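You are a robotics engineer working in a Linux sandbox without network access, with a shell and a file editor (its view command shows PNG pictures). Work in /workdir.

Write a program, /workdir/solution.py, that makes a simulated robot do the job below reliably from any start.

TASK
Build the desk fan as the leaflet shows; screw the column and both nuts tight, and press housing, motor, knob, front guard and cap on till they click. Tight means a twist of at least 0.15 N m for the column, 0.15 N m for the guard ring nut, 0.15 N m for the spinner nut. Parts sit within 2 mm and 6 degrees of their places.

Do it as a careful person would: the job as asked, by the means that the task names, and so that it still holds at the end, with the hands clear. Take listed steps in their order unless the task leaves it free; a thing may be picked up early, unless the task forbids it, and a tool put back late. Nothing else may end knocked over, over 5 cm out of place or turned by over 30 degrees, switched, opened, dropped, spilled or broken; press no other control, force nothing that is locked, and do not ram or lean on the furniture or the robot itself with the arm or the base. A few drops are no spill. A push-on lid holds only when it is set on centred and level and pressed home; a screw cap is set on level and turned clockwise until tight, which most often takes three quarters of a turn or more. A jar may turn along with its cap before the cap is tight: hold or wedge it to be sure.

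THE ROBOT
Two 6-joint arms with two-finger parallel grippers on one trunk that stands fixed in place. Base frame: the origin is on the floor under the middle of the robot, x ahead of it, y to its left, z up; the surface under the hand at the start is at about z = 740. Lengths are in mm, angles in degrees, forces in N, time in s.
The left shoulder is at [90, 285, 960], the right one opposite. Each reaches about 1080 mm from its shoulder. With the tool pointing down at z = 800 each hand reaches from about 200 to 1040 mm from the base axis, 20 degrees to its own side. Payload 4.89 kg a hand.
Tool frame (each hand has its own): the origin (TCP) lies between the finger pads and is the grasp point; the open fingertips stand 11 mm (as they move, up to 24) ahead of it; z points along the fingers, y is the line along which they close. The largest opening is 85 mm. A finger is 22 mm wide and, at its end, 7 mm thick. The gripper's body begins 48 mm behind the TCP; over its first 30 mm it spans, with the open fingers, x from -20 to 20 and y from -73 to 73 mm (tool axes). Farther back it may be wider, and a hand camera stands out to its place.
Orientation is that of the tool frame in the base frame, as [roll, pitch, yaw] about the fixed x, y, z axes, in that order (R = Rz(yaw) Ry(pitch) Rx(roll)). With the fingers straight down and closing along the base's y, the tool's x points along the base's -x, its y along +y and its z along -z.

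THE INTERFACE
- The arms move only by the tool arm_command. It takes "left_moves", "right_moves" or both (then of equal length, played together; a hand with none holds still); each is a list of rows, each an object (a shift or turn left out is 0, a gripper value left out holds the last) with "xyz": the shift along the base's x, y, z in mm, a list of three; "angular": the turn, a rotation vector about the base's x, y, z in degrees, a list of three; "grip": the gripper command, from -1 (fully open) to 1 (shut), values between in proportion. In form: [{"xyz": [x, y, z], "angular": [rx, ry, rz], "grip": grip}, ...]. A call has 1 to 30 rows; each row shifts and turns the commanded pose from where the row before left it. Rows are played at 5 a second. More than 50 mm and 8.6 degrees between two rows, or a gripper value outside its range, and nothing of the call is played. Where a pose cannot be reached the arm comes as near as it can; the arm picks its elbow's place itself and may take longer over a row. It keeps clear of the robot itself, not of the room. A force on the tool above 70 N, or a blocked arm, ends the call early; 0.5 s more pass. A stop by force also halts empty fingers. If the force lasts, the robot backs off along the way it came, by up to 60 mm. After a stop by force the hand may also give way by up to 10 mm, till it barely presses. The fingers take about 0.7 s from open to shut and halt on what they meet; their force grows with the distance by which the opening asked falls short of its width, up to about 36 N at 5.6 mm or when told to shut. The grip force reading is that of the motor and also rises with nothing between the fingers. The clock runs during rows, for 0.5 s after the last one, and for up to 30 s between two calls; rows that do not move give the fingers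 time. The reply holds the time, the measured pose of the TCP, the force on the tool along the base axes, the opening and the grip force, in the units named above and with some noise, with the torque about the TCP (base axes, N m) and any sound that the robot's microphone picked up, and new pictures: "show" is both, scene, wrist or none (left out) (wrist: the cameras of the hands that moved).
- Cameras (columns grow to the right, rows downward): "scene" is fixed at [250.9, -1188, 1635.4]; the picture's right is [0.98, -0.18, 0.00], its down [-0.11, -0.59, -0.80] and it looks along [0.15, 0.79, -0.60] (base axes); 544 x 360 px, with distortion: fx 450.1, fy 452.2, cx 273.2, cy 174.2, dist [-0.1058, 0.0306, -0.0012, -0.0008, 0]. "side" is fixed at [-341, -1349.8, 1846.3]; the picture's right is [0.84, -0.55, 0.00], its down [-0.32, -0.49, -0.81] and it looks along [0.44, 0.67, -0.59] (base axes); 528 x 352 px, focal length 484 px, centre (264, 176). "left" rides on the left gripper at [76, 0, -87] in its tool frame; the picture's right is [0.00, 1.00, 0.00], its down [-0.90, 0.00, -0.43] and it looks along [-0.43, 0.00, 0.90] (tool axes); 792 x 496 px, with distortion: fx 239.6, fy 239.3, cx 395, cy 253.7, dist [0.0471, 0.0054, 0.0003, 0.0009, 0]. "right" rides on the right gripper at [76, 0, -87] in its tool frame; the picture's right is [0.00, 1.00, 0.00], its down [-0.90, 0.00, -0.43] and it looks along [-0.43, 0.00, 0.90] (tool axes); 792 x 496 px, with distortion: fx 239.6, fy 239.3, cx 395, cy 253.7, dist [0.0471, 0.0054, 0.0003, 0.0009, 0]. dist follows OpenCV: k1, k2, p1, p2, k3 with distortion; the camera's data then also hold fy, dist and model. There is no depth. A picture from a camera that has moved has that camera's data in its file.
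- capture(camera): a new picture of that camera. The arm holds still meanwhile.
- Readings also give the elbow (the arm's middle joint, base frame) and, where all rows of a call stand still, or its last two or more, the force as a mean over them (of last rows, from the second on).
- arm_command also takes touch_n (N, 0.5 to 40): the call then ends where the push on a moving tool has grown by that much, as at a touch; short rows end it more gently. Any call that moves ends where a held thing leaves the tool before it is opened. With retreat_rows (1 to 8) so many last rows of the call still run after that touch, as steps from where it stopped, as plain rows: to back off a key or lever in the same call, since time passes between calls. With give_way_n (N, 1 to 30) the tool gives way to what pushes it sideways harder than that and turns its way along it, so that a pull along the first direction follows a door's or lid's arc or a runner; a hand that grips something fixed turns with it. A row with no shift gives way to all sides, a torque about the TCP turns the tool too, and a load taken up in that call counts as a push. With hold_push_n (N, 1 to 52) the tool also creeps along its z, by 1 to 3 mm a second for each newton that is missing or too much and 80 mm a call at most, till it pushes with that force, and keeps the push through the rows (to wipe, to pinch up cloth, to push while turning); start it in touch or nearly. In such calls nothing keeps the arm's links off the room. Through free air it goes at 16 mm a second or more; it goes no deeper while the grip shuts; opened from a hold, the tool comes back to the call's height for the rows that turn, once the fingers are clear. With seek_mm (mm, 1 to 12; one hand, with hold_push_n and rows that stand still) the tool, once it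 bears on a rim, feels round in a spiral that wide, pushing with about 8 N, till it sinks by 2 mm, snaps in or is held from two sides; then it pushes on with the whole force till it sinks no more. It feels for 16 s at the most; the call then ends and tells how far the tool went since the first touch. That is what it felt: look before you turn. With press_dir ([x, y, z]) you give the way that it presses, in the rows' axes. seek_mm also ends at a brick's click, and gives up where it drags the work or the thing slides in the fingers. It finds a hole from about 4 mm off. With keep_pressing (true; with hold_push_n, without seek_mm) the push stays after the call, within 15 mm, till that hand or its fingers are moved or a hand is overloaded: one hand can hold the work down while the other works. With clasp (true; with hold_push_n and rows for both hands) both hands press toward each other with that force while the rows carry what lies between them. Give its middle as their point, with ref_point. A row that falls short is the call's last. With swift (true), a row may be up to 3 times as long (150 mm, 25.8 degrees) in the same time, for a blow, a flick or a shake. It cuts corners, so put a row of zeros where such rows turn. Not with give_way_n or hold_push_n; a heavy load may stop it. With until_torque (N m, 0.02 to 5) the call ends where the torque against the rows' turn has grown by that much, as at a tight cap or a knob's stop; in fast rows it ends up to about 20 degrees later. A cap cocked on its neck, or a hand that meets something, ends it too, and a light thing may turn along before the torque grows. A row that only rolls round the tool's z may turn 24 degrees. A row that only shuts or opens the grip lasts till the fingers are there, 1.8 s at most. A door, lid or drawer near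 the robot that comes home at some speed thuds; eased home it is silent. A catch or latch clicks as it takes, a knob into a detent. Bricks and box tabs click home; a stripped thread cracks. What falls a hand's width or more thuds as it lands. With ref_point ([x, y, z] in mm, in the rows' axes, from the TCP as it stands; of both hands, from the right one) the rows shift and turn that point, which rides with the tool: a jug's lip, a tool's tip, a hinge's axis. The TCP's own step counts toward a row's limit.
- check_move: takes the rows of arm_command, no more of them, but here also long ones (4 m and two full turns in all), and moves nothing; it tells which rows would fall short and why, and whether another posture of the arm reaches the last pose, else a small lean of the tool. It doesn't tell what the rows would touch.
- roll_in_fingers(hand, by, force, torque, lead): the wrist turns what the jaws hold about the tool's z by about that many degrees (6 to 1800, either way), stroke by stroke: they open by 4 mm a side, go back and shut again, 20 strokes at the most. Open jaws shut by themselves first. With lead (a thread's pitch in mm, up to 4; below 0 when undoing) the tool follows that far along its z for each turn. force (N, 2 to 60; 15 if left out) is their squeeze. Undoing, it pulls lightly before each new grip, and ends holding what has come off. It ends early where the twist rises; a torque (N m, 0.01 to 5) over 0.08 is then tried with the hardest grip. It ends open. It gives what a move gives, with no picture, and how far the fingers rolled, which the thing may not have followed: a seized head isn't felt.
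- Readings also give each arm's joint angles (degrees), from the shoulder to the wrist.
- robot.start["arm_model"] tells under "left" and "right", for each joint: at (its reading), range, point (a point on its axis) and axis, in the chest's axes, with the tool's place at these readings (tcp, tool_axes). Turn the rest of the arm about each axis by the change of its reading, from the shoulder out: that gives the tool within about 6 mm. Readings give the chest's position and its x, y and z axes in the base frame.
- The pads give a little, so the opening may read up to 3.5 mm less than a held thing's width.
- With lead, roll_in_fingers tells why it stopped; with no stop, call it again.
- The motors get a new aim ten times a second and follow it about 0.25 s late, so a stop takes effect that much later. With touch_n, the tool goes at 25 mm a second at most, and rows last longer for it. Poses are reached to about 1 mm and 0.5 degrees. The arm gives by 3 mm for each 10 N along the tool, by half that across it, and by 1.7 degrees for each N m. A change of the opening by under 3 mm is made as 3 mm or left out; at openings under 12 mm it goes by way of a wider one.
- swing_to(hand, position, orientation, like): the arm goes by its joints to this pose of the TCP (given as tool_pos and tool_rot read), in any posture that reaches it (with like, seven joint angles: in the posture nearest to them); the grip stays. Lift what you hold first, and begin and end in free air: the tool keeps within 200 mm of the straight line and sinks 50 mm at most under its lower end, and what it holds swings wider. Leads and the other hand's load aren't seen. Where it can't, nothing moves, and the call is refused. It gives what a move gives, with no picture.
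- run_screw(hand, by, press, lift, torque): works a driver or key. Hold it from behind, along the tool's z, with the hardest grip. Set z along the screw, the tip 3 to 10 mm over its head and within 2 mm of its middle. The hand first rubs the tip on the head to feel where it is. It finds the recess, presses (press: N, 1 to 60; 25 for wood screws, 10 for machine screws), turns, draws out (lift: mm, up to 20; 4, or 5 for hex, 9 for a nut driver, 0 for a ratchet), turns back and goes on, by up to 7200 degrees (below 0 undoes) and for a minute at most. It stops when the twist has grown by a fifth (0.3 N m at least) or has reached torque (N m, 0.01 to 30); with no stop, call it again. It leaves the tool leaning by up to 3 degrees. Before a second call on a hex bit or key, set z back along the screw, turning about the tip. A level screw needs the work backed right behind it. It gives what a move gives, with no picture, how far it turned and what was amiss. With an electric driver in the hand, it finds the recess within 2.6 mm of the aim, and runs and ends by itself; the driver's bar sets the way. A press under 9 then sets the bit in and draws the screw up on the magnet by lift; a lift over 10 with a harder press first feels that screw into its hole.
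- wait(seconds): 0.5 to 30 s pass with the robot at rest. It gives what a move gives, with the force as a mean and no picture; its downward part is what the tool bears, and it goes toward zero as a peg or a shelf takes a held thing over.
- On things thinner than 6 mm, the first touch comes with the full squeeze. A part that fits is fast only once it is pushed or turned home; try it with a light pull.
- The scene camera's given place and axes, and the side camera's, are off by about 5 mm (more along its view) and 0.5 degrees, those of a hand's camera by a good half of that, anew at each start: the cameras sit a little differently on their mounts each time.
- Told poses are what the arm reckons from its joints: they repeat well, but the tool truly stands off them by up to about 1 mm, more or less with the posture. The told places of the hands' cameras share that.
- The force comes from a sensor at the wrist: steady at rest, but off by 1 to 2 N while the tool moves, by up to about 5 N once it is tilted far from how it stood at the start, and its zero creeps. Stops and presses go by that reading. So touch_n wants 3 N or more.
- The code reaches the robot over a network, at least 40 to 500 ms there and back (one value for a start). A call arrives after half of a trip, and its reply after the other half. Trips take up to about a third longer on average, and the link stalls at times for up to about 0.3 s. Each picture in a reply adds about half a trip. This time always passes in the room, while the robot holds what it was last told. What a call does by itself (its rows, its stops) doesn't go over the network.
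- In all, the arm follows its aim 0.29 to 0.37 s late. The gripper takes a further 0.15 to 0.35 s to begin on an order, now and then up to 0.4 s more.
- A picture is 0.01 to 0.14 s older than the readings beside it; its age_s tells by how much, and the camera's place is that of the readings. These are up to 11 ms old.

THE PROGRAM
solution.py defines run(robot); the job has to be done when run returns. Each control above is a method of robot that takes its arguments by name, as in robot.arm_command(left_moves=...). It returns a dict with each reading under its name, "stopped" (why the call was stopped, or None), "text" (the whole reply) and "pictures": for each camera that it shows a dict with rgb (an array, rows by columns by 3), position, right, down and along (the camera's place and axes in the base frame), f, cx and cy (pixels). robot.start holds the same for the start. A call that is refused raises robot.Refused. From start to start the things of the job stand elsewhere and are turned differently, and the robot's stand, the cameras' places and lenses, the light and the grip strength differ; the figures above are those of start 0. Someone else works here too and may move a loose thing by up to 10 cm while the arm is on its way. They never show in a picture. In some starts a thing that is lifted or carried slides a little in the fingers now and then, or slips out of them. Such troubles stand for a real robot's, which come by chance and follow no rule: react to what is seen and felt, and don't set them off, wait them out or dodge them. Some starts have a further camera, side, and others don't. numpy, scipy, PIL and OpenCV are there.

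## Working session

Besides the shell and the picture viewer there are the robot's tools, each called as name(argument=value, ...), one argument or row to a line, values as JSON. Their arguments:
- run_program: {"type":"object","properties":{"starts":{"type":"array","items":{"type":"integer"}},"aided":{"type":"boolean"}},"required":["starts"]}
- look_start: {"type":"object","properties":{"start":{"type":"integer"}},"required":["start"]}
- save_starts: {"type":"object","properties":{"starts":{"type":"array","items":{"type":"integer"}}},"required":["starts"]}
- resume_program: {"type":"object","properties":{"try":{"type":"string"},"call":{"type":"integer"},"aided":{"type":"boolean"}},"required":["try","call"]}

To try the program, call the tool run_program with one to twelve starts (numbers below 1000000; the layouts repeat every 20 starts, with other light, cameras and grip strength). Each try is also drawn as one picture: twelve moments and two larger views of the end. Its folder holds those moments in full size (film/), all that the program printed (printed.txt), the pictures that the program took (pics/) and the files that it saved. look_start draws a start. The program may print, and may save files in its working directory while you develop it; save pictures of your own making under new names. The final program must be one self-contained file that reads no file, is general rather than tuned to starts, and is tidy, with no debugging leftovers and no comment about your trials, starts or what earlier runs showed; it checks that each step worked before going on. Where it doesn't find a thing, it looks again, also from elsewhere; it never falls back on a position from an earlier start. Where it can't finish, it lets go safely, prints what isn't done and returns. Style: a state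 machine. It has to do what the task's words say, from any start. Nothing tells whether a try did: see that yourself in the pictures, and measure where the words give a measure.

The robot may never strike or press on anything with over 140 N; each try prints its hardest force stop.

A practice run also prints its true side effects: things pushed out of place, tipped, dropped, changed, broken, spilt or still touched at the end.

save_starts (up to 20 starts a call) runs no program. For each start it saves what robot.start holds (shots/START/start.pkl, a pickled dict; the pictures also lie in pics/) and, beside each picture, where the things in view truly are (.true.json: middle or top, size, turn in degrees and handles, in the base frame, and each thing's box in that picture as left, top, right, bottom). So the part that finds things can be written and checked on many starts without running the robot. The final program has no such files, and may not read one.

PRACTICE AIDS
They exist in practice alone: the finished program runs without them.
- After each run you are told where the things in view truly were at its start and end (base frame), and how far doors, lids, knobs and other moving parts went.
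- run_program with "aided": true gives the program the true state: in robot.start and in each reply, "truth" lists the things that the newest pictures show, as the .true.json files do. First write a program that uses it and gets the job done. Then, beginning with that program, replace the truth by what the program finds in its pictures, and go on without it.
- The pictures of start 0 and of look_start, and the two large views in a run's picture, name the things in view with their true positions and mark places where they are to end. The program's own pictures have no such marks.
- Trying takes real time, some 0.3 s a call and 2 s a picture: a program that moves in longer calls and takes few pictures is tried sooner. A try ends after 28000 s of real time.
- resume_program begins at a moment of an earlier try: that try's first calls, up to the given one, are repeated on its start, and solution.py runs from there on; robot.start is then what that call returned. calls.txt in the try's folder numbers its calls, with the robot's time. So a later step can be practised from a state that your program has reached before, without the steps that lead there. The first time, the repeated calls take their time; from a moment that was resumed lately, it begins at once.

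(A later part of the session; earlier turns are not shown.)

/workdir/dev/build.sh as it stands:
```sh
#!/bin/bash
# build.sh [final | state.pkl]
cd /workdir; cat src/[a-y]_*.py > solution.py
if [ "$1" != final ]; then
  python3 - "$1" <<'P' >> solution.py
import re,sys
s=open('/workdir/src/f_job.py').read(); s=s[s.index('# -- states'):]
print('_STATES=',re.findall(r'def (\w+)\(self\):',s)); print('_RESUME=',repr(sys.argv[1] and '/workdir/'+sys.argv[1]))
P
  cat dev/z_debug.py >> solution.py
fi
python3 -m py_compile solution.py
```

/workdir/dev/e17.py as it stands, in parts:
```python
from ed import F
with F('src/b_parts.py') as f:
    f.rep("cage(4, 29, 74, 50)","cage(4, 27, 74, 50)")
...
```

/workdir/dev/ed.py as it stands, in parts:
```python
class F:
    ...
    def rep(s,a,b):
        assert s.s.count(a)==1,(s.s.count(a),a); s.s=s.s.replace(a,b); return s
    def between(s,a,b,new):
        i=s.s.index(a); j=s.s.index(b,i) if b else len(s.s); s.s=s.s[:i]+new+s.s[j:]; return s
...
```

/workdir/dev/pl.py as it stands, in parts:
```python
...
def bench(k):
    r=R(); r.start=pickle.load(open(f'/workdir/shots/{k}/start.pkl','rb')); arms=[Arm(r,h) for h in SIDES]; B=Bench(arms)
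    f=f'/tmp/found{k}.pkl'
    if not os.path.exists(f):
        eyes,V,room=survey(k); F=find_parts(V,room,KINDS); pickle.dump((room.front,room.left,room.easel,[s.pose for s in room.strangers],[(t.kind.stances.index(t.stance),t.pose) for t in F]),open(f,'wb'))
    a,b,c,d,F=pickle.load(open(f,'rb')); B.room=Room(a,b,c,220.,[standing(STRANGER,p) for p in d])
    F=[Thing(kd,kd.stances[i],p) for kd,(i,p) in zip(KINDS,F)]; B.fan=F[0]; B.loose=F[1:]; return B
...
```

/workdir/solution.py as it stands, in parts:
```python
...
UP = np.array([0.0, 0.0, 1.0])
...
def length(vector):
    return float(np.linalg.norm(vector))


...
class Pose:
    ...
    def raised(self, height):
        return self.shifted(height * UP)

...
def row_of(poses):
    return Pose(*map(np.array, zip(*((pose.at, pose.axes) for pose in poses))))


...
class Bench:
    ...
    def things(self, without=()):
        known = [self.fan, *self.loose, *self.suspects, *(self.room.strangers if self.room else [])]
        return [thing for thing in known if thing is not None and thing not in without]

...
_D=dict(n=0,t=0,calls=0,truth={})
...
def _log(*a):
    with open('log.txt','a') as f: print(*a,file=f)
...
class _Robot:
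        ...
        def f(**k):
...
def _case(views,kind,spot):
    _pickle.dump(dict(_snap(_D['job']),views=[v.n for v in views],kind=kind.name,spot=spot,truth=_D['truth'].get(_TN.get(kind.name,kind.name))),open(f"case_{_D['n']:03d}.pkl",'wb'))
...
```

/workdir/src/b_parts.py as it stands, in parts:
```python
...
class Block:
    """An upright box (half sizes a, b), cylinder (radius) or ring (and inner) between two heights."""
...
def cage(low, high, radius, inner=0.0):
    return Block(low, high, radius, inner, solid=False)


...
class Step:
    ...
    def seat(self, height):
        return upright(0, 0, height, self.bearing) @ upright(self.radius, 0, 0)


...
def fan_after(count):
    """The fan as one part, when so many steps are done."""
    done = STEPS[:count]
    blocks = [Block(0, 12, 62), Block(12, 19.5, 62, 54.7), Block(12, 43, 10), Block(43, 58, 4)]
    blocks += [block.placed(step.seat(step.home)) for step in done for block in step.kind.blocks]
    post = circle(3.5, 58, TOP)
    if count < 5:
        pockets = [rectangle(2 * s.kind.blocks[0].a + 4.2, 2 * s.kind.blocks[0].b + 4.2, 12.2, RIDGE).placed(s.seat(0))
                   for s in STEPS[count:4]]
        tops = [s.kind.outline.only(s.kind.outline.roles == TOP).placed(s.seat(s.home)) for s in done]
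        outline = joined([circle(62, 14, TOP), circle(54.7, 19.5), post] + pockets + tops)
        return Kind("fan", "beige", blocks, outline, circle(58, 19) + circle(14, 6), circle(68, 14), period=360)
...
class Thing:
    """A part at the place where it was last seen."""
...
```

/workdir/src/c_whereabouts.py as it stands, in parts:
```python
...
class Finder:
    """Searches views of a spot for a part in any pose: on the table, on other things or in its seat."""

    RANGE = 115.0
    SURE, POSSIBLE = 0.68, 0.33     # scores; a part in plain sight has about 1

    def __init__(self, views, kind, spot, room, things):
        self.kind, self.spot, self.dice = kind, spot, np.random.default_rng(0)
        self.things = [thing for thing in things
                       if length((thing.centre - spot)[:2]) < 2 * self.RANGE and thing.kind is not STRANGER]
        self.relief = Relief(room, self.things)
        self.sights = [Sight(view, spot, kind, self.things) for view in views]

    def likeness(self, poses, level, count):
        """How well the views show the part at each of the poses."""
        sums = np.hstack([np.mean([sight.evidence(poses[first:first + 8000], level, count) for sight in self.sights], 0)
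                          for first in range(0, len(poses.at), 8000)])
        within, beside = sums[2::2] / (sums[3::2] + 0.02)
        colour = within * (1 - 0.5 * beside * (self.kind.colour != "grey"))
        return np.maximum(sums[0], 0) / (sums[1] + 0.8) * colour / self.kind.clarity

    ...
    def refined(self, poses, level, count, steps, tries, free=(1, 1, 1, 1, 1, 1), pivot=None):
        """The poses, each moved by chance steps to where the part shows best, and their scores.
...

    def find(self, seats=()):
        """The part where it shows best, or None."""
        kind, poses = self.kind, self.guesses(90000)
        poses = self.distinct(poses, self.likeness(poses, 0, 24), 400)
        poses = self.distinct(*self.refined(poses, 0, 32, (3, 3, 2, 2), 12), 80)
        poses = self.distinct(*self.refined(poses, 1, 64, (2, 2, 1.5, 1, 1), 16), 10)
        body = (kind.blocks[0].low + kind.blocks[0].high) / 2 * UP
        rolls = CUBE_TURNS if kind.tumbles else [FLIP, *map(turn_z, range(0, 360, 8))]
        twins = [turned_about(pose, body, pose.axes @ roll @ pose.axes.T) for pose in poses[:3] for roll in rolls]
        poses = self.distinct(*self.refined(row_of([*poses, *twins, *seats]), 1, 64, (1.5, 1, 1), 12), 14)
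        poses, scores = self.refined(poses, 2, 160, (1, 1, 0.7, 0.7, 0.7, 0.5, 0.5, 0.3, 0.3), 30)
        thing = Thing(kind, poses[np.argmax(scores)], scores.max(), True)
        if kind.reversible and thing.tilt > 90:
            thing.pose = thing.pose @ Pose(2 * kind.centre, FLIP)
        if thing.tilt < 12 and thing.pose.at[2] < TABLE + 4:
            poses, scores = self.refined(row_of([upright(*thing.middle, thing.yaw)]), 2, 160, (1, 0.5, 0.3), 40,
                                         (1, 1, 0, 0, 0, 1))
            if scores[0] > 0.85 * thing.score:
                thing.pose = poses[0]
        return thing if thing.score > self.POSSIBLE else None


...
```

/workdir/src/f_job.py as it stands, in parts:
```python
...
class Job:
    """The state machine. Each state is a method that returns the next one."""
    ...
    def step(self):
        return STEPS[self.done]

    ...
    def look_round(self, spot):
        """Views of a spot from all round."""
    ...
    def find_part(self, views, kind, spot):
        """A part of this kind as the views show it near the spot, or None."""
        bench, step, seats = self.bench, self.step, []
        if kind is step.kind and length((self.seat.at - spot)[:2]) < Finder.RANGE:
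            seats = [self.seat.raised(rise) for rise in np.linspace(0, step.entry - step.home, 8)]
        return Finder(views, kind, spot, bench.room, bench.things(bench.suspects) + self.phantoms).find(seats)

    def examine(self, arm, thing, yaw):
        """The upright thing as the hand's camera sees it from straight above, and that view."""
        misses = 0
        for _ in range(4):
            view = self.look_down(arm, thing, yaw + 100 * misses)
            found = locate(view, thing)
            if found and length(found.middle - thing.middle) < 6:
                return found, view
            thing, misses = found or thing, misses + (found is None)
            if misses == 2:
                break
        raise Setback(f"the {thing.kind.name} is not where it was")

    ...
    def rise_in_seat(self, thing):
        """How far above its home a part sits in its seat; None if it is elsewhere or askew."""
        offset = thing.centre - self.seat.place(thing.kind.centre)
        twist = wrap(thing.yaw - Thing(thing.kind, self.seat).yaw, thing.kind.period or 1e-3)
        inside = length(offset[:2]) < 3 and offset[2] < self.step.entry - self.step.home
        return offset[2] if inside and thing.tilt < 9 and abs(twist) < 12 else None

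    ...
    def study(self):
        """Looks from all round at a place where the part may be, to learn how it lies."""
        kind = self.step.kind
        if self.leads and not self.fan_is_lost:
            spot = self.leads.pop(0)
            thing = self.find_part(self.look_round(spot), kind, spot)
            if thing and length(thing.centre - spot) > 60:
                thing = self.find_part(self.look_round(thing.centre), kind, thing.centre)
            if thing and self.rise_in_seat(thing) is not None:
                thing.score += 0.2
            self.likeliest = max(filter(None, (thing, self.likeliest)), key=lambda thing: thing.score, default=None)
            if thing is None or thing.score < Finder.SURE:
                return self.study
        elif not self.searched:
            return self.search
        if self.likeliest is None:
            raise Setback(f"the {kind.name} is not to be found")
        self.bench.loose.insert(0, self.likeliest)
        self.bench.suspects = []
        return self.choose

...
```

```bash
cd /workdir; sed -n 281,530p src/f_job.py; cat dev/z_debug.py dev/h_inj.py dev/inj.sh
```

```text
        if self.likeliest is None:
            raise Setback(f"the {kind.name} is not to be found")
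        self.bench.loose.insert(0, self.likeliest)
        self.bench.suspects = []
        return self.choose

    def choose(self):
        """Picks the next part of the leaflet, and the arm for it."""
        if self.done == len(STEPS):
            return self.finish
        bench, step = self.bench, self.step
        thing = next((thing for thing in bench.loose if thing.kind is step.kind), None)
        if thing is None:
            return self.look_for([])
        if not thing.stands and not thing.studied:
            bench.loose.remove(thing)
            return self.look_for([thing.centre])
        rise, arms = self.rise_in_seat(thing), self.arms_for(thing.middle)
        if rise is None:
            self.plan = self.first_plan(thing, arms)
        elif rise < 2 and (self.fixed or step.fixing == "lay"):
            bench.loose.remove(thing)
            return self.advance
        else:
            thing.pose = self.seat.raised(rise)
            self.plan = next(bench.plans_in_seat(thing, rise, arms), None) or self.first_plan(thing, arms)
        if self.plan is None or self.moves_aside > 7:
            raise Setback(f"the {step.kind.name} cannot be taken as it lies")
        return self.inspect if thing.stands else self.pick

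    def inspect(self):
        """Measures the fan and the part with the hand that is to join them."""
        arm, thing = self.plan.arm, self.plan.thing
        self.make_room_for(arm)
        arm.open(self.plan.gap)
        if self.fan_seen_by is not arm and not self.plan.aside:
            self.bench.fan, self.fan_seen_by = self.examine_fan(arm, yaw_of(self.plan.put)), arm
        thing.pose = self.examine(arm, thing, yaw_of(self.plan.pick))[0].pose
        plan = self.first_plan(thing, [arm])
        if plan is None:
            self.moves_aside += 1
            return self.choose
        self.plan = plan
        return self.pick

    def pick(self):
        plan, arm = self.plan, self.plan.arm
        self.make_room_for(arm)
        if abs(arm.gap - plan.gap) > 2:
            arm.open(plan.gap)
        approach = plan.pick.axes[:, 2]
        depth = ((plan.pick.at - plan.thing.hull()) @ approach).max() + tip_ahead(plan.load.width)
        hover = backed_off(plan.pick, min(depth + 14, 70))
        self.travel(arm, [hover], [self.bench.fan] if plan.thing.overlaps(self.bench.fan) else [])
        arm.settle(hover, 0.6)
        if arm.feel([plan.pick], 5, 5):
            arm.follow([backed_off(arm.pose, 2)])
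            if length(arm.pose.at - plan.pick.at) > 4.5:
                raise Setback(f"the fingers met something on the way to the {plan.thing.kind.name}")
        arm.shut_on(plan.load)
        slack = arm.pose.local(plan.thing.pose.at) - plan.load.held.at
        plan.load.held = plan.load.held.shifted(slack * (1, 0, 1))
        self.bench.loose.remove(plan.thing)
        if plan.aside:
            return self.move_aside
        self.gripped = arm.look()
        return self.insert if plan.in_seat else self.carry

    def move_aside(self):
        """Stands the part where it can be taken from straight above, or turns it nearer to that."""
        self.moves_aside += 1
        return self.set_down(self.plan.arm, self.plan.aside)

    def carry(self):
        """Brings the part over its seat, and checks the hold and the fan's place there."""
        plan, arm, step, fan_checked = self.plan, self.plan.arm, self.step, False
        for _ in range(4):
            plan.put = self.bench.seat_for(arm, plan.load, step, plan.put)
            if plan.put is None:
                raise Setback(f"the seat of the {step.kind.name} is out of reach")
            self.travel(arm, [plan.put.raised(step.entry - step.home + 5)], [self.bench.fan])
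            view, fan = arm.look(), self.bench.fan
            twist = twist_between(self.gripped, view) if step.kind is COVER else 0
            if abs(twist) > 2.5:
                plan.load.held = plan.load.held @ upright(0, 0, 0, twist)
                continue
            fit = fit_outline([view], fan.kind.outline, fan.pose)
            if fan_checked or fit.in_sight < 0.1 or (fit.support > 0.5 and length(fit.pose.at - fan.pose.at) < 2.5):
                break
            found, fan_checked = self.examine_fan(arm, yaw_of(plan.put)), True
            if length(found.middle - fan.middle) > 1.2:
                self.bench.fan = found
        else:
            raise Setback(f"the {step.kind.name} keeps turning in the fingers")
        return self.insert

    def insert(self):
        """Lowers the part into its seat, feeling for the way in where it catches."""
        plan, arm, step = self.plan, self.plan.arm, self.step
        arm.clicked, yielding = False, step.kind is REAR_GUARD
        arm.settle(plan.put.raised(self.height_of_load() - step.home))
        for seek in (0, 4, 0, 5, None):
            if not arm.feel([arm.pose.raised(step.start - self.height_of_load() - (2 if yielding else 7))], 3, 4):
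                if not yielding:
                    raise Setback(f"the {step.kind.name} meets nothing in its seat")
            early = self.height_of_load() - step.start
            if early < 3 or slide_between(self.gripped, arm.look()) > max(early - 4, 2.5):
                plan.load.held = plan.load.held.raised(max(early, 0))
                if step.fixing == "screw" and early > 2:
                    self.wind_back()
                return {"lay": self.release, "click": self.press, "screw": self.screw}[step.fixing]
            if seek is not None and yielding:
                arm.follow([arm.pose.shifted((2 + seek / 4) * turn_z(angle)[0]) for angle in range(0, 361, 30)] + [arm.pose])
            elif seek is not None:
                arm.send([{}] * 4, hold_push_n=8, **({"seek_mm": seek} if seek else {}))
                arm.unload()
        raise Setback(f"the {step.kind.name} does not go into its seat")

    def press(self):
        arm = self.plan.arm
        for force in (18, 28, 38):
            if not arm.clicked:
                arm.send([{}] * 6, hold_push_n=force)
        if not arm.clicked and not self.is_fast(arm):
            raise Setback(f"the {self.step.kind.name} does not click")
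        return self.release

    def wind_back(self):
        """Lets go of the nut, turns the wrist back as far as is free, and grips again."""
        arm, load, grip = self.plan.arm, self.plan.load, self.step.kind.grip
        nut = arm.pose @ load.held
        arm.unload()
        arm.open(load.width + 10)
        arm.send([{"angular": [0, 0, 20]}] * (self.bench.free_turn(arm, 1) // 20) + [{}])
        arm.settle(fingers_down(nut.at + (grip.tips[2] + tip_ahead(grip.width)) * UP, yaw_of(arm.pose)), 0.6)
        arm.shut_on(load)
        load.held = upright(0, 0, arm.pose.at[2] - nut.at[2]) @ Pose(np.zeros(3), load.held.axes)

    def turn_on(self, pace, push, torque):
        """One clockwise stroke; gives whether the twist grew to torque."""
        arm = self.plan.arm
        rows = [{"angular": [0, 0, -pace]}] * min(self.bench.free_turn(arm, -1) // pace, 30)
        return bool(rows and arm.send(rows, hold_push_n=push, until_torque=torque)["stopped"])

    def screw(self):
        """Runs the thread down till it bears."""
        for _ in range(16):
            if self.bench.free_turn(self.plan.arm, -1) < 120:
                self.wind_back()
            if self.turn_on(10, 8, 0.13) and self.height_of_load() < self.step.home + 2:
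                return self.tighten
        raise Setback(f"the {self.step.kind.name} does not run down its thread")

    def tighten(self):
        for torque in (0.24, 0.24, 0.2, 0.2):
            self.wind_back()
            if self.turn_on(4, 14, torque):
                return self.release
        raise Setback(f"the {self.step.kind.name} does not get tight")

    def release(self):
        arm = self.plan.arm
        self.fixed = True
        arm.unload()
        arm.open(arm.load.width + (6 if self.step.kind is WEIGHT else 10))
        arm.follow([arm.pose.raised(30)], 12)
        return self.verify

    def verify(self):
        """Looks whether the fan shows the part in its seat."""
        arm, bench, seated = self.plan.arm, self.bench, Thing(self.step.kind, self.seat)
        bench.loose.append(seated)
        try:
            fan, view = self.examine(arm, Thing(fan_after(self.done + 1), bench.fan.pose), yaw_of(arm.pose))
        finally:
            bench.loose.remove(seated)
        if (colour_share(view, seated, seated.kind.filled) < 0.3
                or fit_outline([view], fan.kind.outline, fan.pose, (1.5,)).support < 0.68):
            raise Setback(f"the {seated.kind.name} does not show in its seat")
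        bench.fan.pose, self.fan_seen_by = fan.pose, arm
        return self.advance

    def advance(self):
        self.bench.fan = Thing(fan_after(self.done + 1), self.bench.fan.pose)
        self.begin_step(self.done + 1)
        return self.choose

    def recover(self):
        """Frees the hands, and starts to look for the part."""
        reply = self.robot.wait(seconds=1.5)
        for arm in self.arms:
            arm.read(reply)
        if not self.calibrated:
            return self.set_up
        plan, bench, self.fan_seen_by = self.plan, self.bench, None
        if plan is None:
            return self.look_for([])
        arm, part = plan.arm, Thing(plan.load.kind, plan.arm.pose @ plan.load.held)
        if plan.thing in bench.loose:
            part = plan.thing
            bench.loose.remove(part)
            bench.shunned.append(plan.pick)
            if part.studied and part.score < Finder.SURE and self.setbacks % 3 == 0:
                self.phantoms.append(part)
        over_fan = length(part.middle - bench.fan.middle) < 75
        in_fan = over_fan and not plan.aside and self.height_of_load() < self.step.entry
        if arm.load and not (in_fan and self.step.fixing != "lay" and self.is_fast(arm)):
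            if in_fan:
                arm.follow([arm.pose.raised(self.step.entry + 8 - self.height_of_load())], 8)
            aside = bench.spot_for(arm, arm.load, plan.aside.pose.axes[2] if plan.aside else UP, arm.pose)
            if aside is None:
                raise Setback(f"there is no place for the {arm.load.kind.name}")
            return self.set_down(arm, aside)
        arm.unload()
        arm.open(max(plan.load.width + 8, arm.gap))
        if arm.pose.at[2] < self.SURVEY_HEIGHT:
            arm.follow([backed_off(arm.pose, 40)], 10)
        leads = [part.middle + 15 * UP]
        if length(part.middle - bench.fan.middle) < 130:
            leads.insert(0 if over_fan or self.fixed else 1, self.seat.at + 15 * UP)
            rises = np.linspace(0, self.step.entry - self.step.home + part.kind.reach / 2, 3)
            bench.suspects = [Thing(part.kind, self.seat.raised(rise)) for rise in rises]
        return self.look_for(leads)

    def finish(self):
        """Lets go, takes the hands clear and tells what is not done."""
        for arm in self.arms:
            try:
                if arm.load:
                    arm.feel([arm.pose.raised(TABLE - arm.pose.at[2])], 4, 4)
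                    arm.open(arm.gap + 12)
                self.park(arm)
            except (Setback, self.robot.Refused) as setback:
                print(f"the {arm.side} hand stays where it is: {setback}")
        missing = [step.kind.name for step in STEPS[self.done:]]
        print("not fitted: " + ", ".join(missing) if missing else "the fan is built")


def run(robot):
    Job(robot).run()


# ---- development only
import json as _json, pickle as _pickle, time as _time, os as _os, sys as _sys, glob as _glob, traceback as _tb
_D=dict(n=0,t=0,calls=0,truth={})
_TN={'fan':'desk fan base','motor':'desk fan motor'}
def _r(v,k=1): return np.round(np.asarray(v,float),k).tolist()
def _log(*a):
    with open('log.txt','a') as f: print(*a,file=f)
def _note(reply):
    _D['t']=reply.get('time',_D['t']); _D['calls']+=1
    if 'truth' in reply and reply.get('pictures'):
        for n in {t['name'] for t in reply['truth']}: _D['truth'][n]=[dict(t,seen=_D['n']+1) for t in reply['truth'] if t['name']==n]
def _truth(name,at):
    c=_D['truth'].get(_TN.get(name,name))
    return c and min(c,key=lambda t:length(np.subtract(t['centre'][:2],at[:2])))
def _true(name,at):
    t=_truth(name,at)
    return f"err {_r(at-t['centre'])} tyaw {t['yaw']} tilt {t['tilt']} foot {t['foot_top_z'][0]}" if t else ''
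class _Robot:
    def __init__(s,r): s.r=r; s.start=r.start; s.Refused=r.Refused
    def __getattr__(s,n):
        def f(**k):
            reply=getattr(s.r,n)(**k); _note(reply)
            ex=[l[:150] for l in reply['text'].split('\n') if l.strip() and not l.startswith(('time','left_','right_','chest','left joints','right joints','truth','picture'))]
            o={a:b for a,b in k.items() if not a.endswith('_moves')}; h='left' if 'left_moves' in k else 'right'
            if n=='check_move' and ('short' in reply['text'] or not _D.get('cm')): _D['cm']=1; _log('      check',reply['text'].split('truth')[0][:200])
            if n=='arm_command' and (ex or set(o)-{'show'} or 'grip' in k[h+'_moves'][0]):
                _log(f"      c{_D['calls']} {h[0]} {len(k[h+'_moves'])}x {o} p{reply[h+'_tool_pos']} r{reply[h+'_tool_rot']} F{reply[h+'_force']} T{reply[h+'_wrist_torque']} g{reply[h+'_finger_gap']}",*ex)
            for h,p in (reply.get('pictures') or {}).items(): _D['pic']=p
            return reply
        return f
_look=Arm.look
def look(self):
    v=_look(self); _D['n']+=1; v.name=f"v{_D['n']:03d}"; v.n=_D['n']
    cv2.imwrite(v.name+'.png',_D['pic']['rgb'][...,::-1],[cv2.IMWRITE_PNG_COMPRESSION,1]); d={k:(x.tolist() if hasattr(x,'tolist') else x) for k,x in _D['pic'].items() if k!='rgb'}
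    d.update(tool_at=v.tool.at.tolist(),tool_axes=v.tool.axes.tolist(),gap=v.gap,side=self.side,mount=self.eye.mount.tolist(),grey=self.eye.grey.tolist(),load=self.load and [self.load.kind.name,self.load.held.at.tolist(),self.load.held.axes.tolist()],done=_D['job'].done,truth=_D['truth'])
    _json.dump(d,open(v.name+'.json','w')); return v
Arm.look=look
_locate=locate
def locate(view,thing,*a):
    f=_locate(view,thing,*a); g=f or thing; ft=fit_outline([view],g.kind.outline,g.pose,(1.5,))
    _log(f"    {view.name} locate {thing.kind.name} {'ok' if f else 'NONE'} at {_r(g.middle[:2])} yaw {rotation_vector(g.pose.axes)[2]:.1f} moved {length(g.middle-thing.middle):.1f} sup {ft.support:.2f} sight {ft.in_sight:.2f} col {colour_share(view,g,g.kind.filled):.2f}/{colour_share(view,g,g.kind.empty):.2f}",_true(thing.kind.name,g.centre))
    return f
_hs=slide_between
def slide_between(a,view):
    self=_D['job']; arm=self.plan.arm; f=_hs(a,view)
    _log(f"    {view.name} slide {f:.1f} gap {arm.gap}",_true(arm.load.kind.name,(arm.pose@arm.load.held).place(arm.load.kind.centre))); return f
_tw=twist_between
def twist_between(*a): f=_tw(*a); _log('    twist',f); return f
_cal=Job.calibrate
def calibrate(self,arm): _cal(self,arm); _log('    mount',arm.side,_r(arm.eye.mount,2))
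Job.calibrate=calibrate
_ts=Job.take_stock
def take_stock(self,views):
    r=_ts(self,views); _log('    stock',[(t.kind.name[-6:],int(t.tilt),_r(t.middle[:2],0),round(float(t.score),2)) for t in self.bench.things()]); return r
Job.take_stock=take_stock
def _pack(t): return (t.kind.name,t.pose.at,t.pose.axes)
def _snap(self):
    b=self.bench; r=b.room
    return dict(done=self.done,eyes=[(a.eye.mount,a.eye.grey) for a in self.arms],room=(r.front,r.left,r.easel.at,r.easel.axes,[_pack(t) for t in r.strangers]),fan=_pack(b.fan),loose=[_pack(t) for t in b.loose])
def _case(views,kind,spot):
    _pickle.dump(dict(_snap(_D['job']),views=[v.n for v in views],kind=kind.name,spot=spot,truth=_D['truth'].get(_TN.get(kind.name,kind.name))),open(f"case_{_D['n']:03d}.pkl",'wb'))
_fp=Job.find_part
def find_part(self,views,kind,spot):
    near=_sys._getframe(1).f_code.co_name!='sweep'
    if near: _case(views,kind,spot)
    f=_fp(self,views,kind,spot)
    if near or f and f.score>0.45: _log(f"    {'case' if near else 'tile'}_{_D['n']:03d} {kind.name} {len(views)} views spot {_r(spot,0)}",f"FOUND {_r(f.centre,0)} t{f.tilt:.0f} score {f.score:.2f} {_true(kind.name,f.centre)}" if f else f"NONE {_true(kind.name,spot)}")
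    return f
Job.find_part=find_part
def _state(name):
    f=getattr(Job,name)
    def g(self):
        if name=='choose': _pickle.dump(_snap(self),open(f"state_{_D['calls']}.pkl",'wb'))
        x=''
        if self.plan and name in('release','press','screw','tighten'): x=f'h {self.height_of_load():.1f} (start {self.step.start} home {self.step.home})'
        if name=='choose' and self.done and self.setbacks+self.moves_aside==0: k=STEPS[self.done-1].kind.name; x='now '+str([(t['centre'],t['tilt']) for t in _D['truth'].get(_TN.get(k,k),[])])
        if name=='pick': p=self.plan; x=f"{p.arm.side} {p.thing.kind.name} tilt {angle_between(-p.pick.axes[:,2],UP):.0f} aside {p.aside and (_r(p.aside.middle,0),int(p.aside.tilt))}"
        _log(f"[{self.done}] {name} c{_D['calls']} t{_D['t']:.0f} real {_time.time()-_D['t0']:.0f} {x}")
        try: return f(self)
        except Setback as e: _log('  SETBACK',e); raise
    g.__name__=name; setattr(Job,name,g)
for _n in _STATES: _state(_n)
def _make(robot):
    _D['t0']=_time.time(); job=_D['job']=Job(_Robot(robot))
    if _RESUME:
        s=_pickle.load(open(_RESUME,'rb')); job.done=s['done']; job.calibrated=True; K={k.name:k for k in [st.kind for st in STEPS]+[STRANGER,fan_after(job.done)]}
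        un=lambda p:Thing(K[p[0]],Pose(p[1],p[2]))
        for a,(m,g) in zip(job.arms,s['eyes']): a.eye.mount,a.eye.grey=m,g
        r=s['room']; job.bench.room=Room(r[0],r[1],Pose(r[2],r[3]),220.,[un(p) for p in r[4]]); job.bench.fan=un(s['fan']); job.bench.loose=[un(p) for p in s['loose']]
        job.set_up=job.choose
    return job
def run(robot): _make(robot).run()

_RATE=float(_RATE); _send=Arm.send
def send(self,rows,**o):
    job=_D['job']; rng=_D.setdefault('rng',np.random.default_rng(int(abs(self.robot.start['left_tool_pos'][1])*10)+_SEED))
    fr=_sys._getframe(1); st=set()
    while fr: st.add(fr.f_code.co_name); fr=fr.f_back
    if self.load and job.plan and st&{'carry','move_aside','set_down'} and len(rows)>1 and 'unload' not in st and job.setbacks<3:
        low=(self.pose@self.load.held).place(self.load.kind.hull)[:,2].min()-TABLE
        for k,r in enumerate(rows[:27]):
            low+=r.get('xyz',[0,0,0])[2]
            if rng.random()<_RATE*(0.2 if low<40 else 1):
                name=self.load.kind.name; w=self.load.width; self.load=None
                rows=[dict(x) for x in rows[:k+3]]; rows[k]['grip']=float(max(1-2*(w+8)/85,-1))
                try: _send(self,rows,**{a:b for a,b in o.items() if a!='show'}); _send(self,[{},{}])
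                except Setback: pass
                _log(f'  INJ {name} from {low:.0f} at {_r(self.pose.at-job.bench.fan.middle,0)}')
                raise Setback(f'the {name} was dropped')
    return _send(self,rows,**o)
Arm.send=send
#!/bin/bash
# inj.sh rate seed [state]
cd /workdir/dev; ./build.sh $3; echo "_RATE=$1; _SEED=$2" >> ../solution.py; cat h_inj.py >> ../solution.py
```

```bash
cd /workdir/dev; cat ed.py; cat off.py; cat fp.py; cat h_drops.py | head -40; cat st.py | head -50
```

```text
class F:
    def __init__(s,p): s.p='/workdir/'+p; s.s=open(s.p).read()
    def rep(s,a,b):
        assert s.s.count(a)==1,(s.s.count(a),a); s.s=s.s.replace(a,b); return s
    def between(s,a,b,new):
        i=s.s.index(a); j=s.s.index(b,i) if b else len(s.s); s.s=s.s[:i]+new+s.s[j:]; return s
    def __enter__(s): return s
    def __exit__(s,t,*a):
        if t is None: open(s.p,'w').write(s.s)
import sys,glob,json,time,pickle; sys.path.insert(0,'/workdir/dev')
import numpy as np,cv2
from lay import layout
src=''.join(open(f).read() for f in sorted(glob.glob('/workdir/src/[a-y]_*.py')))
import types
S=types.ModuleType('S'); sys.modules['S']=S; exec(compile(src,'S','exec'),S.__dict__); globals().update({k:v for k,v in S.__dict__.items() if not k.startswith('__')})
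TN={'fan':'desk fan base','motor':'desk fan motor'}; BASE=fan_after(0); KINDS=[BASE]+[s.kind for s in STEPS]
def loadview(f,eye,gap=85,held=None):
    f=f.replace('.png',''); d=json.load(open(f+'.json')); d['rgb']=cv2.imread(f+'.png')[...,::-1]
    r,dn,al=(np.array(d[k]) for k in ('right','down','along'))
    if 'tool_at' in d: tool=Pose(np.array(d['tool_at']),np.array(d['tool_axes'])); gap=d['gap']
    else:
        x=-0.902*dn-0.431*al; z=-0.431*dn+0.902*al; R=np.c_[x,r,z]; tool=Pose(np.array(d['position'])-R@CAMERA_IN_TOOL,R)
    return View(eye,d,tool,gap,held)
def survey(k):
    D=glob.glob(f'/workdir/runs/01[89]_start{k}')[0]; eyes={h:Eye() for h in SIDES}; V=[]
    for h in SIDES:
        v=[loadview(f,eyes[h]) for f in sorted(glob.glob(f'{D}/sv*_{h}.png'))]; V+=v
    room=Room.seen_in(V); pts=np.array([(room.front+x,y,TABLE) for x in range(30,400,12) for y in range(-450,450,12)],float)
    for e in eyes.values(): e.learn_grey([v for v in V if v.eye is e],pts)
    return eyes,V,room
KN={k.name:k for k in KINDS}
def lv(D,n):
    f=f'{D}/v{n:03d}'; d=json.load(open(f+'.json')); e=Eye(); e.mount=np.array(d['mount']); e.grey=np.array(d['grey'])
    load=d['load'] and Load(KN[d['load'][0]],Pose(np.array(d['load'][1]),np.array(d['load'][2])),0)
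    v=loadview(f,e,held=load); v.d=d; return v
def tile(v,outl,c,span,size=300,beside=True):
    uv=v.project(c); s=span*240/length(v.camera().at-c); k=size/2/s
    M=np.array([[k,0,size/2-k*uv[0]],[0,k,size/2-k*uv[1]]]); im=cv2.warpAffine(v.image,M,(size,size),flags=cv2.INTER_CUBIC); im=np.clip(im*1.1,0,255).astype(np.uint8)
    if outl is not None:
      seen=v.snap(outl,2)[0]
      for p in v.project(outl.points[seen]): cv2.circle(im,tuple(np.round((p*k+M[:,2])*8).astype(int)),8,(255,0,0),-1,cv2.LINE_AA,3)
    return im
def sheet(tiles,w=5):
    tiles=list(tiles)
    while len(tiles)%w: tiles.append(tiles[0]*0)
    cv2.imwrite('/tmp/m.png',np.vstack([np.hstack(tiles[i:i+w]) for i in range(0,len(tiles),w)])[...,::-1])
def cases(pre='024',kind=''):
    import re
    for f in sum([sorted(glob.glob(f'/workdir/runs/{p}*/case_*.pkl')) for p in pre.split(',')],[]):
        c=pickle.load(open(f,'rb'))
        if re.search(kind,c['kind']) and c['truth']:
            c['D']=f.rsplit('/',1)[0]; c['id']=f.split('/')[-2].replace('_start','s')+':'+f[-7:-4]; c['t']=min(c['truth'],key=lambda t:length(np.subtract(t['centre'][:2],c['spot'][:2]))); yield c
def case_world(c):
    K=dict(KN); K.update({k.name:k for k in (STRANGER,fan_after(c['done'] if not c['id'].startswith('024') else 0))}); un=lambda p:Thing(K[p[0]],Pose(p[1],p[2])); r=c['room']
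    room=Room(r[0],r[1],Pose(r[2],r[3]),220.,[un(p) for p in r[4]]); return [lv(c['D'],n) for n in c['views']],room,[un(c['fan'])]+[un(p) for p in c['loose']]+room.strangers
from off import *
import os,multiprocessing as mp
cv2.setNumThreads(1)
def draw(v,th,span,size):
    im=tile(v,None,th.centre,span,size); L=Looks(th.kind); way=np.argmax(L.WAYS@unit(th.pose.local(v.camera().at)-th.kind.centre))
    uv=v.project(th.centre); s=span*240/length(v.camera().at-th.centre); k=size/2/s
    for p in v.project(th.pose.place(L.edges[way,:70])): cv2.circle(im,tuple(np.round(((p-uv)*k+size/2)*8).astype(int)),5,(255,0,0),-1,cv2.LINE_AA,3)
    return im
def one(c):
    V,room,things=case_world(c); t=c['t']; t0=time.process_time(); kind=KN[c['kind']]
    spot=c['spot']
    if os.environ.get('NEG'):
        kind=KN[np.random.default_rng(int(c['id'][-3:])+int(os.environ['NEG'])).choice([k for k in KN if k not in(c['kind'],'fan')])]
        things=things+[Thing(STRANGER,upright(*t['centre'][:2],740))]
    f=Finder(V,kind,spot,room,things).find()
    if f is None: return ("" if os.environ.get('NEG') else f"{c['id']} {kind.name[-7:]} NONE"),[]
    if os.environ.get('NEG'):
        tr=json.load(open(f"{c['D']}/v{c['views'][-1]:03d}.json"))['truth'].get(TN.get(kind.name,kind.name),[]); real=any(length(f.centre-x['centre'])<6 for x in tr)
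        return f"{kind.name[-7:]} {f.score:.2f}{'R' if real else ''}",[draw(v,f,1.8*np.hypot(kind.reach,kind.height/2),130) for v in (V+V)[:5]]*bool(not real and f.score>float(os.environ.get("TH",0.5)))
    tt=t['tilt']; tt=min(tt,180-tt) if kind.reversible else tt; e=f.centre-t['centre']
    bad=bool(length(e)>3.5 or abs(f.tilt-tt)>9)
    return f"{'BAD' if bad else 'ok '} {c['id']} {kind.name[-7:]} s{f.score:.2f} e{np.round(e).astype(int).tolist()} t{f.tilt:.0f}/{tt}{' S' if f.stands else ''}".replace(', ',',') if bad or os.environ.get('V') else f"{kind.name[-4:]} {f.score:.2f}",[draw(v,f,1.5*np.hypot(kind.reach,kind.height/2),130) for v in (V+V)[:5]]*(bad or bool(os.environ.get('ALL')))
if __name__=='__main__':
    C=sorted(cases(sys.argv[1],sys.argv[2]),key=lambda c:c['kind'])
    if len(sys.argv)>3: C=[c for c in C if __import__('re').search(sys.argv[3],c['id'])]
    R=mp.Pool(2).map(one,C,1)
    print(' | '.join(sorted(r[0] for r in R) if os.environ.get('NEG') else [r[0] for r in R ]),len(R)); T=sum([r[1] for r in R],[])
    if T: sheet(T[:100],10)

def run(robot):
    job=_make(robot); job.set_up(); B=job.bench; rng=np.random.default_rng(int(B.fan.middle[0]*7))
    order=[int(k) for k in rng.permutation([0,1,2,3,5,6,7,8,10,12,14])]+[int(rng.choice([4,11])),int(rng.choice([9,13]))]
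    onbase=[int(rng.choice([0,2,3,5])),order[-2]]
    for i in order:
        kind=STEPS[i].kind; job.done=i; th=next((t for t in B.loose if t.kind is kind),None); arm=None
        if th is None: continue
        try:
            at=th.centre
            if th.stands:
                arm=job.arms_for(th.middle)[0]; job.make_room_for(arm); arm.open(85)
                th.pose=job.examine(arm,th,0)[0].pose
                G=B.tidying_grasps(th)
                for g in G: g.cost=rng.uniform(0,30)-angle_between(-g.pick.axes[:,2],UP)*(rng.uniform()*kind.tumbles)
                arm,g=next(B.reachable(G,th,job.arms_for(th.middle)),(None,None))
                if not g: continue
                job.plan=Plan(arm,th,g.load,g.gap,g.pick,None,th); job.pick()
                sp=B.spot_for(arm,arm.load,UP,arm.pose)
                base=B.fan.middle+[*rng.uniform(-35,35,2),0] if i in onbase else sp.middle if sp else th.middle
                goals=[]
                for _ in range(60):
                    lean=rng.uniform(25,60)*-np.sign(g.pick.axes[2,0] or 1) if kind.tumbles else rng.uniform(-15,15)
                    p=fingers_down(base,yaw_of(arm.pose)+rng.uniform(-60,60),-lean if kind.tumbles and g.pick.axes[2,0]*fingers_down(base,0,lean).axes[2,0]>0 else lean)
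                    b=hand_at(p,arm.gap,arm.load); p=p.raised(TABLE-(b[:,2]-b[:,3]).min()+(rng.uniform(62,80) if i in onbase else rng.uniform(15,110)))
                    if B.hand_clearance([p],85,arm.load)>3 and B.can_reach(arm,[p,p.raised(30)]): goals.append(p)
                    if len(goals)>3: break
                try: job.travel(arm,goals)
                except Setback as e: _log('  EXP',e)
                arm.open(85); job.robot.wait(seconds=3); at=arm.pose.at
                job.travel(arm,B.outlooks(arm,at*(1,1,0)+TABLE*UP,yaw_of(arm.pose),280,20)); arm.look()
                t=_truth(kind.name,at); _log('EXP',kind.name,'dropped at',_r(at,0),t['centre'],'tilt',t['tilt'],'seen',t['seen']==_D['n']); at=np.array(t['centre'],float)
                if at[2]<735 or not B.room.holds(at): continue
            else: B.loose.remove(th)
            spot=at*(1,1,0)+[*rng.uniform(-35,35,2),755]
            views=job.look_round(spot); _case(views,kind,spot); _log('EXP case',_D['n'],len(views),_truth(kind.name,at))
            t=_truth(kind.name,at); B.room.strangers.append(Thing(STRANGER,upright(*t['centre'][:2],t['foot_top_z'][1]-50)))
        except Setback as e:
            _log('EXP SETBACK',kind.name,e)
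            if arm: arm.open(85); arm.follow([arm.pose.raised(60)])
# st.py prefix : compact story of each run
import sys,re,glob
for d in sorted(glob.glob(f'/workdir/runs/{sys.argv[1]}*')):
    out=[]; step=None; L=open(d+'/log.txt').read().split('\n')
    for l in L:
        m=re.match(r'\[(\d+)\] (\w+) c(\d+)',l); s=None
        if m: cur=m
        if m and m[2]=='search': s='SEARCH'
        elif m and m[2]=='pick' and 'aside (' in l and bad: s='aside'+re.search(r'(\d+)\)$',l)[1]
        elif 'INJ' in l: s='D'+re.search(r'from (-?\d+)',l)[1]
        elif 'SETBACK' in l and 'was dropped' not in l: s=f'!{cur[2]}:'+re.sub(r'^the |(ballast|speed|base|motor|guard|hub) (?=weight|switch|knob|cover|housing|ring|cap)','',l.split('SETBACK ')[1])[-26:]
        elif 'case_' in l:
            f=re.search(r'FOUND.* t(\d+) score ([\d.]+)(?: err \[(.*?)\].*tilt (\d+) foot ([\d.]+))?',l)
            if not f: s='none'
            elif not f[3]: s=f't{f[1]}s{f[2][1:]}'
            else:
                e=sum(float(x)**2 for x in f[3].split(','))**.5; s=f't{f[1]}'+(f'z{float(f[5])-740:.0f}' if float(f[5])>742 else '')+(f's{f[2][1:]}' if float(f[2])<.68 else '')+(f'E{e:.0f}/t{f[4]}' if e>4 else '')
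            if not bad: s=None
        if m and int(m[1])!=step: step=int(m[1]); bad=False; first=True
        if s:
            if first: out.append(f'\n  [{step}]'); first=False
            bad=True; out.append(s)
    txt=' '.join(out).split('\n'); 
    if len(sys.argv)>2: txt=[t for t in txt if re.search(sys.argv[2],t)]
    print(d.split('/')[-1],[l for l in L if l.startswith('[')][-1][:28],'|',''.join(t[:330] for t in txt).replace('  ',' '))
```

```bash
cd /workdir/dev; python3 - <<'E'
from ed import F
with F('src/c_whereabouts.py') as f:
    f.rep('''    def find(self, seats=()):
''','''    def try_seats(self, seats):
        """The part as it shows best close to each of the poses."""
        poses, free = row_of(seats), (0.6, 0.6, 1, 0.5, 0.5, 1)
        poses, _ = self.refined(poses, 1, 64, (1.5, 1, 1), 12, free)
        poses, _ = self.refined(poses, 2, 160, (1, 0.7, 0.7, 0.5, 0.3), 24, free)
        return [Thing(self.kind, poses[k], score, True) for k, score in enumerate(self.likeness(poses, 2, 160))]

    def find(self):
''')
    f.rep("row_of([*poses, *twins, *seats])","row_of([*poses, *twins])")
with F('src/f_job.py') as f:
    f.between('''        bench, step, seats = self.bench, self.step, []''','''    def examine(self''','''        bench, step = self.bench, self.step
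        finder = Finder(views, kind, spot, bench.room, bench.things(bench.suspects) + self.phantoms)
        found = [finder.find()]
        if kind is step.kind and length((self.seat.at - spot)[:2]) < Finder.RANGE:
            seats = [self.seat.raised(rise) for rise in np.linspace(0, step.entry - step.home, 8)]
            found += [replace(thing, score=thing.score + Finder.SEAT_BONUS) for thing in finder.try_seats(seats)
                      if thing.score > Finder.POSSIBLE and self.rise_in_seat(thing) is not None]
        return max(filter(None, found), key=lambda thing: thing.score, default=None)

''')
    f.rep('''            if thing and self.rise_in_seat(thing) is not None:
                thing.score += 0.2
''','')
with F('src/c_whereabouts.py') as f:
    f.rep('''scores; a part in plain sight has about 1
''','''scores; a part in plain sight has about 1
    SEAT_BONUS = 0.2                # a part in its seat is half hidden
''')
with F('src/b_parts.py') as f:
    f.rep("blocks = [Block(0, 12, 62), Block(12, 19.5, 62, 54.7), Block(12, 43, 10), Block(43, 58, 4)]",
          "blocks = [Block(0, 4, 62), cage(4, 12, 55), Block(4, 19.5, 62, 54.7), Block(4, 43, 10), Block(43, 58, 4)]")
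E
cat > h_seat.py <<'E'

_adv=Job.advance
def _probe(job,views,tag):
    b=job.bench; st=job.step; f=Finder(views,st.kind,job.seat.at+15*UP,b.room,b.things())
    T=f.try_seats([job.seat.raised(r) for r in np.linspace(0,st.entry-st.home,8)])
    T=[t for t in T if job.rise_in_seat(t) is not None]; t=max(T,key=lambda t:t.score,default=None)
    _case(views,st.kind,job.seat.at+15*UP); _os.rename(f"case_{_D['n']:03d}.pkl",f"seat_{tag}_{job.done:02d}.pkl")
    _log('SEAT',tag,job.done,st.kind.name,len(views),t and f'{t.score:.2f} rise {job.rise_in_seat(t):.1f} tilt {t.tilt:.0f}')
def advance(self):
    seated=Thing(self.step.kind,self.seat); self.bench.loose.append(seated)
    try: views=self.look_round(self.seat.at+15*UP)
    finally: self.bench.loose.remove(seated)
    _probe(self,views,'in'); r=_adv(self)
    if self.done<15: _probe(self,views,'out')
    return r
Job.advance=advance
E
./build.sh; cat h_seat.py >> ../solution.py; python3 -m py_compile ../solution.py
```

```text
(no output)
```

run_program(
  starts=[1,3,10],
  aided=true,
)

```text
start 1: the program ran to its end; ended at 1501 s after 735 calls; force stops 0; side effects: none; picture: runs/032_start1/film.png
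truly, at the start (base frame, mm): desk fan base middle [701.0, 28.0, 769.0], turned -95.0 degrees; ballast weight middle [764.0, -129.0, 751.0], turned 37.0 degrees; ballast weight middle [642.0, 143.0, 751.0], turned 68.0 degrees; battery pack middle [678.0, 192.0, 751.0], turned 8.0 degrees; speed switch middle [901.0, 126.0, 759.0], turned -167.0 degrees; base cover middle [803.0, 183.0, 755.0], turned -94.0 degrees; rear guard middle [843.0, 384.0, 760.0], turned -101.0 degrees; propeller middle [870.0, -145.0, 752.0], turned 180.0 degrees; column middle [637.0, 376.0, 773.0], turned -112.0 degrees; speed knob middle [915.0, 58.0, 747.0], turned -88.0 degrees; motor housing middle [675.0, -122.0, 770.0], turned -69.0 degrees; desk fan motor middle [598.0, -94.0, 778.0], turned -62.0 degrees; guard ring nut middle [604.0, -258.0, 746.0], turned -97.0 degrees; spinner nut middle [641.0, -328.0, 749.0], turned -133.0 degrees; front guard middle [782.0, -297.0, 767.0], turned -87.0 degrees; hub cap middle [902.0, -31.0, 747.0], turned -93.0 degrees
truly, at the end (base frame, mm): desk fan base middle [703.0, 28.0, 769.0], turned -96.0 degrees; ballast weight middle [706.0, 60.0, 755.0], turned 84.0 degrees; ballast weight middle [699.0, -3.0, 755.0], turned -96.0 degrees; battery pack middle [735.0, 25.0, 755.0], turned -97.0 degrees; speed switch middle [667.0, 33.0, 763.0], turned -6.0 degrees; base cover middle [703.0, 28.0, 769.0], turned -97.0 degrees; rear guard middle [702.0, 29.0, 904.0], turned -139.0 degrees; propeller middle [702.0, 27.0, 924.0], turned -179.0 degrees; column middle [703.0, 28.0, 817.0], turned -164.0 degrees; speed knob middle [667.0, 33.0, 782.0], turned -121.0 degrees; motor housing middle [703.0, 28.0, 869.0], turned -67.0 degrees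; desk fan motor middle [703.0, 28.0, 910.0], turned -58.0 degrees; guard ring nut middle [703.0, 28.0, 893.0], turned -81.0 degrees; spinner nut middle [703.0, 28.0, 945.0], turned -170.0 degrees; front guard middle [702.0, 29.0, 945.0], turned -60.0 degrees; hub cap middle [702.0, 29.0, 970.0], turned -52.0 degrees
the fan is built

start 3: the program ran to its end; ended at 1860 s after 809 calls; force stops 0; side effects: none; picture: runs/032_start3/film.png
truly, at the start (base frame, mm): desk fan base middle [549.0, 34.0, 769.0], turned -14.0 degrees; ballast weight middle [491.0, 219.0, 751.0], turned -168.0 degrees; ballast weight middle [635.0, 438.0, 751.0], turned 157.0 degrees; battery pack middle [678.0, 324.0, 751.0], turned -150.0 degrees; speed switch middle [542.0, 235.0, 759.0], turned -21.0 degrees; base cover middle [724.0, 126.0, 755.0], turned 175.0 degrees; rear guard middle [795.0, 337.0, 760.0], turned -94.0 degrees; propeller middle [743.0, -171.0, 752.0], turned -31.0 degrees; column middle [495.0, 374.0, 754.0], turned 150.0 degrees; speed knob middle [768.0, -14.0, 747.0], turned -102.0 degrees; motor housing middle [566.0, -141.0, 770.0], turned -84.0 degrees; desk fan motor middle [482.0, -163.0, 778.0], turned -53.0 degrees; guard ring nut middle [489.0, -327.0, 746.0], turned -151.0 degrees; spinner nut middle [518.0, -421.0, 749.0], turned -117.0 degrees; front guard middle [718.0, -402.0, 767.0], turned -117.0 degrees; hub cap middle [699.0, 18.0, 747.0], turned -94.0 degrees
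truly, at the end (base frame, mm): desk fan base middle [550.0, 41.0, 769.0], turned -15.0 degrees; ballast weight middle [581.0, 32.0, 755.0], turned 165.0 degrees; ballast weight middle [519.0, 49.0, 755.0], turned 165.0 degrees; battery pack middle [559.0, 72.0, 755.0], turned 164.0 degrees; speed switch middle [541.0, 6.0, 763.0], turned 164.0 degrees; base cover middle [551.0, 41.0, 769.0], turned -17.0 degrees; rear guard middle [551.0, 40.0, 904.0], turned -125.0 degrees; propeller middle [552.0, 42.0, 924.0], turned -25.0 degrees; column middle [550.0, 41.0, 817.0], turned -4.0 degrees; speed knob middle [541.0, 6.0, 782.0], turned -42.0 degrees; motor housing middle [550.0, 41.0, 869.0], turned -68.0 degrees; desk fan motor middle [550.0, 41.0, 910.0], turned -52.0 degrees; guard ring nut middle [550.0, 41.0, 893.0], turned -137.0 degrees; spinner nut middle [550.0, 41.0, 945.0], turned -98.0 degrees; front guard middle [551.0, 40.0, 945.0], turned -73.0 degrees; hub cap middle [551.0, 40.0, 970.0], turned -111.0 degrees
set_up: the fan's base is not where it was
the fan is built

start 10: the program ran to its end; ended at 1724 s after 761 calls; force stops 0; side effects: none; picture: runs/032_start10/film.png
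truly, at the start (base frame, mm): desk fan base middle [699.0, -8.0, 769.0], turned -88.0 degrees; ballast weight middle [587.0, 56.0, 751.0], turned -63.0 degrees; ballast weight middle [685.0, 455.0, 751.0], turned 62.0 degrees; battery pack middle [545.0, 131.0, 751.0], turned -72.0 degrees; speed switch middle [594.0, 385.0, 759.0], turned -135.0 degrees; base cover middle [738.0, 151.0, 755.0], turned -75.0 degrees; rear guard middle [765.0, 320.0, 760.0], turned -90.0 degrees; propeller middle [807.0, -169.0, 752.0], turned -104.0 degrees; column middle [616.0, 316.0, 754.0], turned -171.0 degrees; speed knob middle [850.0, 13.0, 747.0], turned -62.0 degrees; motor housing middle [628.0, -175.0, 770.0], turned -137.0 degrees; desk fan motor middle [701.0, -128.0, 778.0], turned -67.0 degrees; guard ring nut middle [609.0, -295.0, 746.0], turned -180.0 degrees; spinner nut middle [592.0, -371.0, 749.0], turned -76.0 degrees; front guard middle [808.0, -373.0, 767.0], turned -53.0 degrees; hub cap middle [841.0, -50.0, 747.0], turned -85.0 degrees
truly, at the end (base frame, mm): desk fan base middle [701.0, -6.0, 769.0], turned -89.0 degrees; ballast weight middle [702.0, -38.0, 755.0], turned 91.0 degrees; battery pack middle [735.0, -5.0, 755.0], turned -89.0 degrees; speed switch middle [665.0, -6.0, 763.0], turned -89.0 degrees; base cover middle [702.0, -6.0, 769.0], turned -89.0 degrees; rear guard middle [701.0, -6.0, 904.0], turned -128.0 degrees; propeller middle [703.0, -7.0, 924.0], turned -105.0 degrees; column middle [701.0, -6.0, 817.0], turned -131.0 degrees; speed knob middle [665.0, -6.0, 782.0], turned -152.0 degrees; motor housing middle [701.0, -6.0, 869.0], turned -123.0 degrees; desk fan motor middle [701.0, -6.0, 910.0], turned -70.0 degrees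; guard ring nut middle [701.0, -6.0, 893.0], turned -157.0 degrees; spinner nut middle [701.0, -6.0, 945.0], turned -96.0 degrees; front guard middle [701.0, -6.0, 945.0], turned -22.0 degrees; hub cap middle [701.0, -6.0, 970.0], turned -64.0 degrees
verify: the motor does not show in its seat
the fan is built
```

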